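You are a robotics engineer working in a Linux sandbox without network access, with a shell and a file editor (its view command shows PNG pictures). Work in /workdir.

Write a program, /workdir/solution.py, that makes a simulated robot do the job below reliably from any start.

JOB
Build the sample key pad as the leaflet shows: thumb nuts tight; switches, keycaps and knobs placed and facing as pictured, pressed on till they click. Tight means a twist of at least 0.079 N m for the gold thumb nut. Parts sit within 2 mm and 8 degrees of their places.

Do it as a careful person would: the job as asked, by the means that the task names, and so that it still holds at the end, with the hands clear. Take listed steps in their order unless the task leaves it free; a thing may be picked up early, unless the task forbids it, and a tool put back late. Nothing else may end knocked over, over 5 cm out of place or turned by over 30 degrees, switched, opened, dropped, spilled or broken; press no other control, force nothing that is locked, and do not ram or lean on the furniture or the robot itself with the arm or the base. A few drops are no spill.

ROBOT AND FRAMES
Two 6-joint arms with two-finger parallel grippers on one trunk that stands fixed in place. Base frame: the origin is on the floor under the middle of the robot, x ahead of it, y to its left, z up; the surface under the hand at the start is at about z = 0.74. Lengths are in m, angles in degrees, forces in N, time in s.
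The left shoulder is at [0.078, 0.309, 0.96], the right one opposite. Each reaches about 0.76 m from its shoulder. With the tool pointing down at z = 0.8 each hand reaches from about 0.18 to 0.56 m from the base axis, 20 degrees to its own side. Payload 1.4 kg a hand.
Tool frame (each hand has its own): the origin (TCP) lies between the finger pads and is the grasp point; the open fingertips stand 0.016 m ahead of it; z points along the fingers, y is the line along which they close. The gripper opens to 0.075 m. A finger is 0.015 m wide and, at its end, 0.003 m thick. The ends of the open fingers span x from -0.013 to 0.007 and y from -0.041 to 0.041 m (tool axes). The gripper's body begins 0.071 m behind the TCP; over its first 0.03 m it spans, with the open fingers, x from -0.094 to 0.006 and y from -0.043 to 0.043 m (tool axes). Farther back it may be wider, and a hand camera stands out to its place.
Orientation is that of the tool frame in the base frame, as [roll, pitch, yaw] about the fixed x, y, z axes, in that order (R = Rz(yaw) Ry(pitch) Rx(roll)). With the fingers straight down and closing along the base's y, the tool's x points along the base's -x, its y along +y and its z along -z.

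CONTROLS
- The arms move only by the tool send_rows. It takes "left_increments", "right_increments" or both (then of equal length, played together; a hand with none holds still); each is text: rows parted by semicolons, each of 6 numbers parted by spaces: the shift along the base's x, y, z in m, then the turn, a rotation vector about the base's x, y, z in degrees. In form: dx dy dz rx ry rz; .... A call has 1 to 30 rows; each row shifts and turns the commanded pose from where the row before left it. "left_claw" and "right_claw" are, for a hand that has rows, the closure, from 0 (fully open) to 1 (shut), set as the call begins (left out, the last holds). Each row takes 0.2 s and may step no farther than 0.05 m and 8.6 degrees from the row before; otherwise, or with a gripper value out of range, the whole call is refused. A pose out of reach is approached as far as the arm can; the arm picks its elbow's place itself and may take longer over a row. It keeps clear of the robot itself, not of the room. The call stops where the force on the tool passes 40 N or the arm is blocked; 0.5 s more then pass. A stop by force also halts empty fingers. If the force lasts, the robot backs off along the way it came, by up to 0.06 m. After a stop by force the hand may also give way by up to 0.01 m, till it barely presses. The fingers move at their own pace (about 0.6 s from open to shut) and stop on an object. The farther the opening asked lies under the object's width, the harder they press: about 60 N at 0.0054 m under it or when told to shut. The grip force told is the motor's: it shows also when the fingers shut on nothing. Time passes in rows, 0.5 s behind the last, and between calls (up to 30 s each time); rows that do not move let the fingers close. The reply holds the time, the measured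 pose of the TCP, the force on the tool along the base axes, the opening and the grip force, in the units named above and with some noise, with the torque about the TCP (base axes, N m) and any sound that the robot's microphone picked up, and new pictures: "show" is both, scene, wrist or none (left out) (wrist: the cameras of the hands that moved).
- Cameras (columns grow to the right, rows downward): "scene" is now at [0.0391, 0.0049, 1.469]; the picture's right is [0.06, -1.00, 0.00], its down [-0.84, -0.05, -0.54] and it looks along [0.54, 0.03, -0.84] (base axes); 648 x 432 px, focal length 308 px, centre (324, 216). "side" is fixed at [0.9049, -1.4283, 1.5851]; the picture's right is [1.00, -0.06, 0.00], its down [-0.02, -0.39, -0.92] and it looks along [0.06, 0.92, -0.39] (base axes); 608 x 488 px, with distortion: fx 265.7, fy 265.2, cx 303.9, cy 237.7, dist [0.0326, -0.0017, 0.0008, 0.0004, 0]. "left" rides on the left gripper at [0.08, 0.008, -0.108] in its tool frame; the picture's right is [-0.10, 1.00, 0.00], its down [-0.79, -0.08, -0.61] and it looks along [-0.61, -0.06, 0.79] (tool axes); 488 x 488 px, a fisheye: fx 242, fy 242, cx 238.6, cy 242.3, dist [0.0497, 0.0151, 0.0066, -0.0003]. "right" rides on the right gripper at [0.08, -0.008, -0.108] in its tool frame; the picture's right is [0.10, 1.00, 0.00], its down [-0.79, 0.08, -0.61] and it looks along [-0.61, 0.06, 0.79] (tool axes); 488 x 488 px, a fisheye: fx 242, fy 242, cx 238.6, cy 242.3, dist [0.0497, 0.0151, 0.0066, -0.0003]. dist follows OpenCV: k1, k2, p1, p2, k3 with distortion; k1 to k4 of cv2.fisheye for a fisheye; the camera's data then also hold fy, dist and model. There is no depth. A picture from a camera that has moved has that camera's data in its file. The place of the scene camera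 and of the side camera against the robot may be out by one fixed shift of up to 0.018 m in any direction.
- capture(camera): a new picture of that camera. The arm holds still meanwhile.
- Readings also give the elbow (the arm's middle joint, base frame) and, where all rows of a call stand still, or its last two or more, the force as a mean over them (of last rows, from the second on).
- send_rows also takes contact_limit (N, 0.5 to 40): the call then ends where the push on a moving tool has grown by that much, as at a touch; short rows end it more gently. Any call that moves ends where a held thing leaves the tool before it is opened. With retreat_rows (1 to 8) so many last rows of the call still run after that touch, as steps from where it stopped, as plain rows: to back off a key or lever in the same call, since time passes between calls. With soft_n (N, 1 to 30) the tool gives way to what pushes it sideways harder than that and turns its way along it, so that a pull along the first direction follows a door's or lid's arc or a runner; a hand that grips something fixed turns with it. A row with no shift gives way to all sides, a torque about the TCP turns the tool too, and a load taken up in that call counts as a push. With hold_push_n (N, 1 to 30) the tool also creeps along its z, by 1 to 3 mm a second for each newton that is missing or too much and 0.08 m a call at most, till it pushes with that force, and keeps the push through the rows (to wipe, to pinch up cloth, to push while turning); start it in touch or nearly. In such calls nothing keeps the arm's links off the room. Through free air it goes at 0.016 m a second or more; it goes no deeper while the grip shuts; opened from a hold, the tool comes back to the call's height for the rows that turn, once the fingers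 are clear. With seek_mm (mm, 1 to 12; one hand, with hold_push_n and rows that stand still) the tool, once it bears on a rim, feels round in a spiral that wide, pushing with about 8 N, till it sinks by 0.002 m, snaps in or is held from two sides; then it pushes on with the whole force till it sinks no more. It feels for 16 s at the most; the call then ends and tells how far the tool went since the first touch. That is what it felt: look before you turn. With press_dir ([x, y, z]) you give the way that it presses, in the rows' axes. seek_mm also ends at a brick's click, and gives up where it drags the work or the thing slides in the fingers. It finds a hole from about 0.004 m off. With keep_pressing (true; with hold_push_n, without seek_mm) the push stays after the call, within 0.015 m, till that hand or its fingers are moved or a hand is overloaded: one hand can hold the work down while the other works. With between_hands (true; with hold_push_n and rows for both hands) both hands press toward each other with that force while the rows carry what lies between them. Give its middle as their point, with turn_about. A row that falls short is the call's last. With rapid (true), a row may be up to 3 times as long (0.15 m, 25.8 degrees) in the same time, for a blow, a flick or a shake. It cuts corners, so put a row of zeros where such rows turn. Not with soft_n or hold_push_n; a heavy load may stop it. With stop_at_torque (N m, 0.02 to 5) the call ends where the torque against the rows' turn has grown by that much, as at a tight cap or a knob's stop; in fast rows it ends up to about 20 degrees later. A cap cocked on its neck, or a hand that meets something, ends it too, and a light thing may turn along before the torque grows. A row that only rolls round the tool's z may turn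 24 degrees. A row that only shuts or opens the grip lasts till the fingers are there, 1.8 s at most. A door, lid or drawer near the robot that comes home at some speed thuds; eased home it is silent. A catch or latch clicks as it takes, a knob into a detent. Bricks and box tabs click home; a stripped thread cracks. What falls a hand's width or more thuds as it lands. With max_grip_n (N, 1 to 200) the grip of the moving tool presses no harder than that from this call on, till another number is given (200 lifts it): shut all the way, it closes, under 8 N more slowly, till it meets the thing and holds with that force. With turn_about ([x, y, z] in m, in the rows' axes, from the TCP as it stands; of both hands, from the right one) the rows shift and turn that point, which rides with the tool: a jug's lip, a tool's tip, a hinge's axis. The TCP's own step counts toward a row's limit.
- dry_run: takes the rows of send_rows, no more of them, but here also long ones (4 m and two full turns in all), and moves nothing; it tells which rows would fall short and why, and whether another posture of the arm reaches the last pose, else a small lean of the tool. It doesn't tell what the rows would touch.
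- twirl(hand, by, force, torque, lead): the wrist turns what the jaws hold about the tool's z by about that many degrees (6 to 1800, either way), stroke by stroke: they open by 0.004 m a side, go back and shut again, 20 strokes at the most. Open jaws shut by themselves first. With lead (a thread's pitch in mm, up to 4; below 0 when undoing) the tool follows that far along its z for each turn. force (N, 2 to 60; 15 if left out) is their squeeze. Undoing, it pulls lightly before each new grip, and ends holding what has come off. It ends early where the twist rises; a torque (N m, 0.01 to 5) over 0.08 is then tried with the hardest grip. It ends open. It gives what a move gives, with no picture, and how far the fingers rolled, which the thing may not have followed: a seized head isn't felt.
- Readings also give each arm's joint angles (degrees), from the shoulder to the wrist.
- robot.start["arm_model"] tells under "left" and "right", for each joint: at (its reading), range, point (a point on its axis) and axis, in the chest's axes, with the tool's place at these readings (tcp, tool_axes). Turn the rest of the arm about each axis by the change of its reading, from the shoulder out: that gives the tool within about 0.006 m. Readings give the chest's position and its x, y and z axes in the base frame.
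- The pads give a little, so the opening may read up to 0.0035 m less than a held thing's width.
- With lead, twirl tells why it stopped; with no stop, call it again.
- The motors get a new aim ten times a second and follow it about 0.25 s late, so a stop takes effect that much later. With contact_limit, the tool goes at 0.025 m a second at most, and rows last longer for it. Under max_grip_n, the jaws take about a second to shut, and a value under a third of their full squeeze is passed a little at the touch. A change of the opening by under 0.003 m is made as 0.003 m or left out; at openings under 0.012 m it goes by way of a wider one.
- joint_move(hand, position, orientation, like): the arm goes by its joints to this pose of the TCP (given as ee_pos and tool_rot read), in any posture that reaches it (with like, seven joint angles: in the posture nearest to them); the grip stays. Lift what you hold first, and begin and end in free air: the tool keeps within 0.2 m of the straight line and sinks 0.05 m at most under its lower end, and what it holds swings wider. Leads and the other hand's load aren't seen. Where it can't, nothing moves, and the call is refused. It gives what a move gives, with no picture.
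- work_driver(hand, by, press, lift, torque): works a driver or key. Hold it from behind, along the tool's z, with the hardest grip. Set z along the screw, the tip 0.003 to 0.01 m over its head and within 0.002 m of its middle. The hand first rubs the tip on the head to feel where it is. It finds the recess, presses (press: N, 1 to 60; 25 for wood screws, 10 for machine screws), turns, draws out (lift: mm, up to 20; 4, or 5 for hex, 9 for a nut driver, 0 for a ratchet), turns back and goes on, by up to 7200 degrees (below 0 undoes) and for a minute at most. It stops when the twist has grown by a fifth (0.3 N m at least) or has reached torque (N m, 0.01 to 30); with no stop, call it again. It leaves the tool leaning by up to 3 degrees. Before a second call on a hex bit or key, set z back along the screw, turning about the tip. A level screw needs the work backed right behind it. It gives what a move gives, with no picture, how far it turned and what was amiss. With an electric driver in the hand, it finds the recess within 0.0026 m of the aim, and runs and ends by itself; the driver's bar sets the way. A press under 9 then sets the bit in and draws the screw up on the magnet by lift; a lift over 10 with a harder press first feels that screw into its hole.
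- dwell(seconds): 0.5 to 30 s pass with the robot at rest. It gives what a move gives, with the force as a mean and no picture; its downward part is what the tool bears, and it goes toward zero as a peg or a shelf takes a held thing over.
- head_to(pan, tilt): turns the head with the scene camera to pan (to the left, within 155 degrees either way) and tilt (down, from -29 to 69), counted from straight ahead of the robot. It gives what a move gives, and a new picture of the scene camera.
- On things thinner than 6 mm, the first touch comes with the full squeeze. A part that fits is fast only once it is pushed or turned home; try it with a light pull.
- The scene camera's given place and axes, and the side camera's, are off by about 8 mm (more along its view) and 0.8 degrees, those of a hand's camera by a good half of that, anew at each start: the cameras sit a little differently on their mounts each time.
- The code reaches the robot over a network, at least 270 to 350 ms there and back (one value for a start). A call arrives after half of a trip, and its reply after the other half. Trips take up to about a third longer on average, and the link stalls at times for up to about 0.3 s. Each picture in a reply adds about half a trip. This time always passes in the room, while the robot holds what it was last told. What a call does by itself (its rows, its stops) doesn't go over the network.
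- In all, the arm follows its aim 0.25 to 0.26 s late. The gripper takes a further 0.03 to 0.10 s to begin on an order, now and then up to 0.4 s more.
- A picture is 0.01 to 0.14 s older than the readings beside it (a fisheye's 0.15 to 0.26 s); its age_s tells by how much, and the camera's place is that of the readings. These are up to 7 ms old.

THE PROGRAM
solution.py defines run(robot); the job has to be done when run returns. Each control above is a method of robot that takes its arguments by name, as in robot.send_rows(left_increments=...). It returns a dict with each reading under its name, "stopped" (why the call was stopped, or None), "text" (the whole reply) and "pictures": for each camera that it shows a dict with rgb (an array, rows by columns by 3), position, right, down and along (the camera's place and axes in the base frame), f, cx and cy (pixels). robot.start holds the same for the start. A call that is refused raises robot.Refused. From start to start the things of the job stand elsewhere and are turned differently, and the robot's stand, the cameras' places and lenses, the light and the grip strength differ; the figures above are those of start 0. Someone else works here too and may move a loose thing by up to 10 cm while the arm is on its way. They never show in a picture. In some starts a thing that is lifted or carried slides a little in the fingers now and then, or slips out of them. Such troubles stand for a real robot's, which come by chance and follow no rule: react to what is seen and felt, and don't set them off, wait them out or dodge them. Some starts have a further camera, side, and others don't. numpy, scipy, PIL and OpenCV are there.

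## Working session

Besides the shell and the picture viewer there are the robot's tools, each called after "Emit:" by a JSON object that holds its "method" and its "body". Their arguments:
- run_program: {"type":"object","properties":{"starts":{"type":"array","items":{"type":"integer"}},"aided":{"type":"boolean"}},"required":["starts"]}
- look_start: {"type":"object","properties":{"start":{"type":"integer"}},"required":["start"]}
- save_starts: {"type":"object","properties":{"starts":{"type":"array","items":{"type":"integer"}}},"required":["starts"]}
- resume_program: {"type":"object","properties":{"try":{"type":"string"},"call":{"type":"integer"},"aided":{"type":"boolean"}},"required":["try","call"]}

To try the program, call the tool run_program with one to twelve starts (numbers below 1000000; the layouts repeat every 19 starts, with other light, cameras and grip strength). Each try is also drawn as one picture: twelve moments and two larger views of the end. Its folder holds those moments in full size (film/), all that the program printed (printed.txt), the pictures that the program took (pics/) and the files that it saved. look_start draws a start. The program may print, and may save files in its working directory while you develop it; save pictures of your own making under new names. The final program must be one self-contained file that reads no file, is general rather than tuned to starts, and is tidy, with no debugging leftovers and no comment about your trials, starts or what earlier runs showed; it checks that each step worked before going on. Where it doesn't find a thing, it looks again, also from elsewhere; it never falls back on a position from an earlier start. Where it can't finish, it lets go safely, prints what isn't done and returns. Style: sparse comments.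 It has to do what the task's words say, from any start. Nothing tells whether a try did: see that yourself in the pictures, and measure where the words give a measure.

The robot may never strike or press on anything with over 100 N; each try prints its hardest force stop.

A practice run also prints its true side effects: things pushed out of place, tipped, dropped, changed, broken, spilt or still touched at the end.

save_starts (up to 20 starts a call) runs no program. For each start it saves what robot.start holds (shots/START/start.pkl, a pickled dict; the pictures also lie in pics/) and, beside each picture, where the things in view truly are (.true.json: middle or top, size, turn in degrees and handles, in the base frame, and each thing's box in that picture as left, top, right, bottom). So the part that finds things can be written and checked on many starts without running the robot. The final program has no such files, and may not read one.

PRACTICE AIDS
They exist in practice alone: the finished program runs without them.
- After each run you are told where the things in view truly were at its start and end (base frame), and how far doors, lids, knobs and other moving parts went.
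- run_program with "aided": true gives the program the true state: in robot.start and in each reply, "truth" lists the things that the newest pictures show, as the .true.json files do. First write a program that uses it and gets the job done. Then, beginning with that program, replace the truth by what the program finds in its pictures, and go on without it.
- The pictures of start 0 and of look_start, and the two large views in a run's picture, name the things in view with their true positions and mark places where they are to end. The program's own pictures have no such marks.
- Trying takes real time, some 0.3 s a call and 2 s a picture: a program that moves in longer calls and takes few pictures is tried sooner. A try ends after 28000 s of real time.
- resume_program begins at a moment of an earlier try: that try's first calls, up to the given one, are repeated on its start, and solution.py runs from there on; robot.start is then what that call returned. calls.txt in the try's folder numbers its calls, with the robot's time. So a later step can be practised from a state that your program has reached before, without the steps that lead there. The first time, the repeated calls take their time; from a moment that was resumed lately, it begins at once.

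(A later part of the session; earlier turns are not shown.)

```bash
cd /workdir; ls; wc -l src/*
```

```text
__pycache__
an1.py
an2.py
an3.py
an4.py
an5.py
an6.py
an7.py
build.sh
dev.py
ds.py
dv.py
e.py
ed.py
exp
exp_head.py
f.sh
fit_base.pkl
fit_board.pkl
fit_plate.pkl
fitdims.py
geo.py
kin.py
lay.py
lib.py
lib.sh
lib_old.py
mk.sh
mkset.py
mod0.py
o1
o1.txt
o2
o2.txt
padviews.pkl
pics
pk.py
runs
set.pkl
shots
sm.py
small.pkl
solution.py
src
src_old
st.py
start0
t1.py
t2.py
t3.py
t4.py
t5.py
t6.py
t7.py
t8.py
t9.py
tab.py
v
vz.py
   91 src/a_geo.py
  180 src/b_shapes.py
  154 src/c_view.py
  285 src/d_arm.py
   62 src/e_world.py
  125 src/f_plan.py
  174 src/f_things.py
  266 src/g_bench.py
  200 src/h_hands.py
  296 src/i_job.py
   10 src/z_run.py
 1843 total
```

```bash
cd /workdir; cat src/a_geo.py src/b_shapes.py src/c_view.py
```

```text
from collections import namedtuple
from functools import lru_cache
from itertools import islice, product

import cv2
import numpy as np
from scipy.spatial.transform import Rotation

MM = 1e-3
UP = np.array([0., 0., 1.])
TABLE = 0.74


def turn(w):
    t = np.sqrt(np.dot(w, w))
    if t < 1e-12:
        return np.eye(3)
    K = np.array([[0, -w[2], w[1]], [w[2], 0, -w[0]], [-w[1], w[0], 0]]) / t
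    return np.eye(3) + np.sin(t) * K + (1 - np.cos(t)) * K @ K


def rotvec(R):
    return Rotation.from_matrix(R).as_rotvec()


def rx(deg):
    return turn([np.radians(deg), 0, 0])


def ry(deg):
    return turn([0, np.radians(deg), 0])


def rz(deg):
    return turn([0, 0, np.radians(deg)])


def pose(p=(0, 0, 0), R=np.eye(3)):
    T = np.eye(4)
    T[:3, :3], T[:3, 3] = R, p
    return T


def inv(T):
    return pose(-T[:3, :3].T @ T[:3, 3], T[:3, :3].T)


def carry(T, X):
    return np.asarray(X) @ T[:3, :3].T + T[:3, 3]


def nudge(T, d):
    """T moved by d = (shift, rotation vector) in its own axes."""
    return T @ pose(d[:3], turn(d[3:]))


def offset(A, B):
    """The d for which nudge(A, d) is B."""
    D = inv(A) @ B
    return np.r_[D[:3, 3], rotvec(D[:3, :3])]


def unit(v):
    v = np.asarray(v, float)
    return v / np.maximum(np.linalg.norm(v, axis=-1, keepdims=True), 1e-12)


def yaw_of(T):
    return np.degrees(np.arctan2(T[1, 0], T[0, 0]))


def tilt_of(T):
    return np.degrees(np.arccos(np.clip(T[2, 2], -1, 1)))


def wrap(degrees):
    return (degrees + 180) % 360 - 180


def lifted(T, dz):
    return pose(dz * UP) @ T


def close(A, B, mm, degrees):
    d = offset(A, B)
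    return np.linalg.norm(d[:3]) < mm * MM and np.linalg.norm(d[3:]) < np.radians(degrees)


def apart(a, b):
    """The distance of two points as seen from above."""
    return np.hypot(a[0] - b[0], a[1] - b[1])


# ---------------------------------------------------------------- shapes (drawn in mm)

def square(a, b=None, x=0, y=0):
    b = a if b is None else b
    return np.array([[-a, -b], [a, -b], [a, b], [-a, b]]) / 2 + [x, y]


def circle(d, x=0, y=0, n=24):
    t = np.arange(n) * 2 * np.pi / n
    return d / 2 * np.c_[np.cos(t), np.sin(t)] + [x, y]


def rounded(a, b, r):
    arc = circle(2 * r, n=12)
    return np.vstack([arc[np.arange(k, k + 4) % 12] + c
                      for k, c in zip((6, 9, 0, 3), square(a - 2 * r, b - 2 * r))])


class Shape:
    """Points along the edges of a thing, and the convex solids that hide what lies behind it."""

    def __init__(self, step=2):
        self.step, self.solids = step * MM, []
        self.points, self.along, self.face1, self.face2 = (np.zeros((0, 3)) for _ in range(4))
        self.smooth = np.zeros(0, bool)

    def edge(self, a, b, face1, face2, smooth=False):
        n = max(1, round(np.linalg.norm(b - a) / self.step))
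        self.points = np.vstack([self.points, a + np.outer((np.arange(n) + .5) / n, b - a)])
        self.along = np.vstack([self.along, np.tile(unit(b - a), (n, 1))])
        self.face1 = np.vstack([self.face1, np.tile(face1, (n, 1))])
        self.face2 = np.vstack([self.face2, np.tile(face2, (n, 1))])
        self.smooth = np.r_[self.smooth, np.full(n, smooth)]

    def loft(self, *rings, smooth=False, edges=True, solid=True, soft=()):
        """A convex body through (height, outline) rings; soft rings show only in silhouette."""
        V = [np.c_[ring, np.full(len(ring), z)] * MM for z, ring in rings]
        n = len(V[0])
        sides = [unit(np.cross(np.roll(a, -1, 0) - a, b - a)) for a, b in zip(V, V[1:])]
        faces = [np.tile(-UP, (n, 1))] + sides + [np.tile(UP, (n, 1))]
        for k, v in enumerate(V if edges else []):
            for i in range(n):
                self.edge(v[i], v[(i + 1) % n], faces[k][i], faces[k + 1][i], k in soft)
                if k:
                    self.edge(V[k - 1][i], v[i], sides[k - 1][i - 1], sides[k - 1][i], smooth)
        if solid:
            normals, corners = np.vstack(sides + [UP, -UP]), np.vstack(V)
            self.solids.append((normals, (corners @ normals.T).max(0), corners))
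        return self

    def prism(self, z0, z1, outline, **kw):
        return self.loft((z0, outline), (z1, outline), **kw)

    def mark(self, z, outline, face=UP):
        v = np.c_[outline, np.full(len(outline), z)] * MM
        for i in range(len(v)):
            self.edge(v[i - 1], v[i], face, face)
        return self

    def add(self, other, T=np.eye(4)):
        R = T[:3, :3]
        self.points = np.vstack([self.points, carry(T, other.points)])
        for name in ('along', 'face1', 'face2'):
            setattr(self, name, np.vstack([getattr(self, name), getattr(other, name) @ R.T]))
        self.smooth = np.r_[self.smooth, other.smooth]
        self.solids += moved(other.solids, T)
        return self

    def corners(self):
        return np.vstack([s[2] for s in self.solids])


def moved(solids, T):
    R = T[:3, :3]
    return [(A @ R.T, b + A @ R.T @ T[:3, 3], carry(T, V)) for A, b, V in solids]


def hidden(solids, X, grow=0.):
    """Which points X the solids hide from the origin."""
    out, rays = np.zeros(len(X), bool), unit(X)
    for A, b, V in solids:
        axis = unit(V.mean(0))
        cone = np.arccos((unit(V) @ axis).min()) + .05
        i = np.flatnonzero(~out & (rays @ axis > np.cos(cone)))
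        slope = X[i] @ A.T
        t = (b + grow) / np.where(np.abs(slope) < 1e-12, 1e-12, slope)
        out[i] = np.where(slope < 0, t, 0).max(1).clip(0) < np.where(slope >= 0, t, 1).min(1).clip(None, 1)
    return out


def depths(solids, X, grow):
    """How far along each ray X each solid is met, if at all."""
    out = []
    for A, b, _ in solids:
        slope = X @ A.T + 1e-12
        t = (b + grow) / slope
        enter, leave = np.where(slope < 0, t, 0).max(1), np.where(slope > 0, t, 9).min(1)
        out.append(np.where(enter < leave, enter, np.inf))
    return np.array(out)


STUDS, SHAFTS = (-85, 85), (28, 56)
KEYS = tuple(-58 + 19.05 * k for k in range(4))
DECK, RAILS, STUD_TOP = 12, 16, 30
BOARD_THICK, PLATE_THICK, SHAFT_TOP = 1.6, 5, 19.6
PLATE_TOP = RAILS + BOARD_THICK + PLATE_THICK


def base_shape():
    s = Shape().prism(2, DECK, rounded(189.4, 49.8, 5), smooth=True)
    for x in STUDS:
        s.prism(DECK, RAILS, square(140, 5, 0, np.sign(x) * 14))
        s.prism(DECK, RAILS, circle(9.5, x, n=6))
        s.prism(RAILS, STUD_TOP - .5, circle(4, x, n=12), smooth=True)
    return s.mark(DECK, square(60, 6.2, -50, -21.9))


def board_shape():
    s = Shape().prism(0, BOARD_THICK, square(186, 44), soft=(0,))
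    for x in STUDS:
        s.mark(BOARD_THICK, circle(4.7, x, n=8)).mark(BOARD_THICK, circle(9.4, x, n=16))
    for x in KEYS:
        s.mark(BOARD_THICK, circle(3.5, x, n=8)).mark(BOARD_THICK, circle(8.2, x, n=16))
    for x in SHAFTS:
        s.prism(BOARD_THICK, 7.6, square(12, x=x))
        s.prism(7.6, SHAFT_TOP - .5, circle(5.9, x, n=12), smooth=True)
    return s


def plate_shape():
    s = Shape().prism(0, PLATE_THICK, square(188, 46), solid=False)
    holes = sorted([(x, 4.6) for x in STUDS] + [(x, 14.3) for x in KEYS] + [(x, 14.7) for x in SHAFTS])
    for x, size in holes:
        s.mark(PLATE_THICK, square(size, x=x) if size > 5 else circle(size, x, n=8))
    for x in KEYS:
        s.mark(PLATE_THICK, square(14, 7, x, -16.5))
    ends = [-94] + [x + side * size / 2 for x, size in holes for side in (-1, 1)] + [94]
    bars = [square(b - a, 16, (a + b) / 2) for a, b in zip(ends[::2], ends[1::2])]
    bars += [square(188, 15.8, 0, side * 15.1) for side in (-1, 1)]
    bars += [square(6, 6, x, side * 5.3) for x in STUDS for side in (-1, 1)]
    for bar in bars:
        s.prism(0, PLATE_THICK, bar, edges=False)
    return s


def switch_shape():
    s = Shape(1).prism(0, 4, square(13.7))
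    s.loft((4, square(15.4)), (8.7, square(15.4)), (10.8, square(13.6)), soft=(1,))
    return s.prism(10.8, 14.7, square(4, 1.3)).prism(10.8, 14.7, square(1.3, 4))


def cap_shape():
    return Shape(1).loft((0, square(17.9)), (7, square(17.9)), (10.3, square(14.5)), soft=(1,))


def nut_shape():
    return Shape(1).prism(0, 13.6, circle(13.5, n=32), smooth=True)


def knob_shape():
    return Shape(1).loft((0, circle(18, n=40)), (15.2, circle(17.9, n=40)), (16, circle(16.2, n=40)),
                         smooth=True, soft=(1,))


def hand_shape(width, edges=False):
    """The fingers at this opening, and the gripper's body, in the tool frame."""
    s = Shape(1)
    for side in (-1, 1):
        def ring(z, far, near, thick):
            return z, square(near - far, thick, (near + far) / 2, side * (width / MM + thick) / 2)
        knee, root = ring(-10.8, -25.6, 6.5, 7.6), ring(-30, -32.7, 7.1, 14.8)
        s.loft(knee, ring(16, -5.3, 6.5, 2.7), edges=edges, smooth=True, soft=(0, 1))
        s.loft(root, knee, edges=False).loft(ring(-66, -80, 10, 34), root, edges=False)
    return s.prism(-200, -55, square(108, 150, -42), edges=False)


SHAPES = dict(base=base_shape(), board=board_shape(), plate=plate_shape(), switch=switch_shape(),
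              cap=cap_shape(), nut=nut_shape(), knob=knob_shape())


# ---------------------------------------------------------------- pictures

GAMMA = 1.5


def spread(shift, tilt, yaw=None, height=None):
    """Standard deviations of a pose: mm, and degrees."""
    return np.r_[np.array([shift, shift, shift if height is None else height]) * MM,
                 np.radians([tilt, tilt, tilt if yaw is None else yaw])]


class Fit:
    def __init__(self, T, info=np.zeros((6, 6)), quality=0., count=0):
        self.T, self.info, self.quality, self.count = T, info, quality, count


@lru_cache(2)
def softened(view):
    return cv2.GaussianBlur((view.rgb * np.float32(view.gain / 130)) ** GAMMA, (0, 0), .6)


@lru_cache(2)
def slopes(view, blur):
    g = cv2.GaussianBlur(view.rgb * np.float32(view.gain), (0, 0), blur) * (blur / 8)
    return cv2.Sobel(g, cv2.CV_32F, 1, 0), cv2.Sobel(g, cv2.CV_32F, 0, 1)


@lru_cache(2)
def smoothed(view):
    return cv2.GaussianBlur(np.float32(view.rgb), (0, 0), .6) + 4


class View:
    """A picture of a hand camera. Poses here are in the camera's frame."""

    def __init__(self, picture):
        self.rgb = picture['rgb']
        self.f = np.array([picture['f'], picture.get('fy', picture['f'])])
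        self.centre = np.array([picture['cx'], picture['cy']])
        self.dist = np.asarray(picture.get('dist', np.zeros(4)))
        axes = np.array([picture[k] for k in ('right', 'down', 'along')]).T
        self.told = pose(picture['position'], Rotation.from_matrix(axes).as_matrix())
        self.size = np.array(self.rgb.shape[1::-1])
        self.gain = 130 / max(np.median(self.rgb[20:200, 120:370, 1]), 30)

    @property
    def eye(self):
        return self.arm.camera(self.q)

    def stretch(self, t):
        k, t2 = self.dist, t * t
        return t * (1 + t2 * (k[0] + t2 * (k[1] + t2 * (k[2] + t2 * k[3]))))

    def project(self, X):
        r = np.maximum(np.hypot(X[..., 0], X[..., 1]), 1e-12)
        return self.centre + self.f * X[..., :2] * (self.stretch(np.arctan2(r, X[..., 2])) / r)[..., None]

    def rays(self, uv):
        p = (np.asarray(uv, float) - self.centre) / self.f
        angles = np.linspace(0, 1.4, 500)
        t = np.interp(np.linalg.norm(p, axis=-1), self.stretch(angles), angles)[..., None]
        return np.concatenate([unit(p) * np.sin(t), np.cos(t)], -1)

    def inside(self, uv, margin=4):
        return ((uv > margin) & (uv < self.size - 1 - margin)).all(-1) & \
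            (np.linalg.norm((uv - self.centre) / self.f, axis=-1) < 1.12)

    def sample(self, image, uv, how=cv2.INTER_LINEAR):
        uv = uv.astype(np.float32)
        return cv2.remap(image, uv[..., 0], uv[..., 1], how, borderMode=cv2.BORDER_REPLICATE)

    def visible(self, shape, T, blockers):
        eye = unit(inv(T)[:3, 3] - shape.points)
        a, b = (eye * shape.face1).sum(1), (eye * shape.face2).sum(1)
        i = np.flatnonzero(np.where(shape.smooth, a * b < 0, np.maximum(a, b) > .08))
        i = i[self.inside(self.project(carry(T, shape.points[i])))]
        i = i[~hidden(blockers, carry(T, shape.points[i]), .7 * MM)]
        return i[~hidden(moved(shape.solids, T), carry(T, shape.points[i]), -.1 * MM)]

    def outline(self, shape, T, i):
        """Pixels, edge normals and the pixels' derivatives by the pose."""
        P = shape.points[i]
        moves = [shape.along[i]] + [np.broadcast_to(e, P.shape) for e in np.eye(3)] + \
            [np.cross(e, P) for e in np.eye(3)]
        uv = self.project(carry(T, P))
        d = (self.project(carry(T, P + 1e-5 * np.array(moves))) - uv) / 1e-5
        return uv, unit(d[0])[:, ::-1] * [-1, 1], d[1:].transpose(1, 2, 0)

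    def nearest_edges(self, uv, normal, reach):
        steps = np.arange(-reach - 1, reach + 1.01, .5)
        line = uv[:, None] + steps[:, None] * normal[:, None]
        side = (normal[:, ::-1] * [-1, 1])[:, None]
        profile = sum(self.sample(softened(self), line + k * side, cv2.INTER_CUBIC) for k in (-1, 0, 1)) / 3
        slope = np.linalg.norm(profile[:, 2:] - profile[:, :-2], axis=2)
        strength = slope[:, 1:-1] * 130 / GAMMA / (profile[:, 2:-2].max(2).clip(0) + .1) ** (1 - 1 / GAMMA)
        peak = (slope[:, 1:-1] >= slope[:, :-2]) & (slope[:, 1:-1] > slope[:, 2:])
        score = peak * np.minimum(strength, 25) * np.exp(-.5 * (steps[2:-2] / (.6 * reach)) ** 2)
        row, j = np.arange(len(uv)), score.argmax(1)
        a, b, c = (slope[row, j + k] for k in range(3))
        weight = peak[row, j] * np.clip((strength[row, j] - 3) / 10, 0, 1)
        return steps[j + 2] + (.25 * (a - c) / np.minimum(a - 2 * b + c, -1e-9)).clip(-.3, .3), weight

    def refine(self, shape, T, prior, sigma, blockers, reaches=(3, 2, 1.5, 1.5)):
        stiff = np.diag(1 / sigma ** 2)
        for k, reach in enumerate(reaches):
            if k % 2 == 0:
                i = self.visible(shape, T, blockers)
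            if len(i) < 12:
                return Fit(T)
            uv, normal, J = self.outline(shape, T, i)
            J = np.einsum('na,nak->nk', normal, J)
            gap, sure = self.nearest_edges(uv, normal, reach)
            d, off = np.zeros(6), offset(prior, T)
            for _ in range(4):
                w = sure / (1 + ((gap - J @ d) / (.3 * reach)) ** 2) ** 2 / .4 ** 2
                info = (J.T * w) @ J
                d = np.linalg.solve(info + stiff, (J.T * w) @ gap - stiff @ off)
            T = nudge(T, d)
        hits = sure * np.exp(-.5 * ((gap - J @ d) / .5) ** 2)
        return Fit(T, info, float(hits.mean()), len(i))

    def guesses(self, shape, T, sigma, blockers, keep):
        """The poses about T whose edges best fall on the picture's."""
        i = self.visible(shape, T, blockers)
        if len(i) < 12:
            return []
        rng = np.random.default_rng(0)
        uv, normal, J = self.outline(shape, T, rng.permutation(i)[:120])
        normal = normal.astype(np.float32)
        J = (J * sigma).astype(np.float32)
        swing = np.sqrt((J ** 2).sum(1).mean(0))
        best = np.zeros((1, 6))
        for blur, jitter in ((2., np.ones(6) * 1.2), (2., 2.5 / swing), (1., 1.2 / swing), (1., .7 / swing)):
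            jitter = np.minimum(jitter, 1.2 if len(best) == 1 else .6)
            count = 1200 if len(best) == 1 else 20
            d = np.vstack([best, np.repeat(best, count, 0) + rng.normal(size=(len(best) * count, 6)) * jitter])
            at = uv + (J.reshape(-1, 6) @ d.T.astype(np.float32)).T.reshape(len(d), -1, 2)
            gx, gy = (self.sample(g, at, cv2.INTER_NEAREST) for g in slopes(self, blur))
            across = gx * normal[:, :1] + gy * normal[:, 1:]
            score = np.sqrt(np.einsum('abc,abc->ab', across, across)).clip(0, 12).mean(1)
            best = d[np.argsort(-score + .03 * (d ** 2).sum(1))[:30]]
        apart = []
        for d in best:
            if all(np.linalg.norm((d - e) * swing) > 1.5 for e in apart):
                apart.append(d)
        return [nudge(T, d * sigma) for d in apart[:keep]]

    def locate(self, shape, T, sigma, blockers, keep=3):
        """The best fit of the shape near T, which is known to within sigma."""
        starts = [T] + self.guesses(shape, T, sigma, blockers, keep)
        fits = [self.refine(shape, S, T, sigma, blockers) for S in starts]
        return max(fits, key=lambda f: f.quality - .004 * ((offset(T, f.T) / sigma) ** 2).sum())
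```

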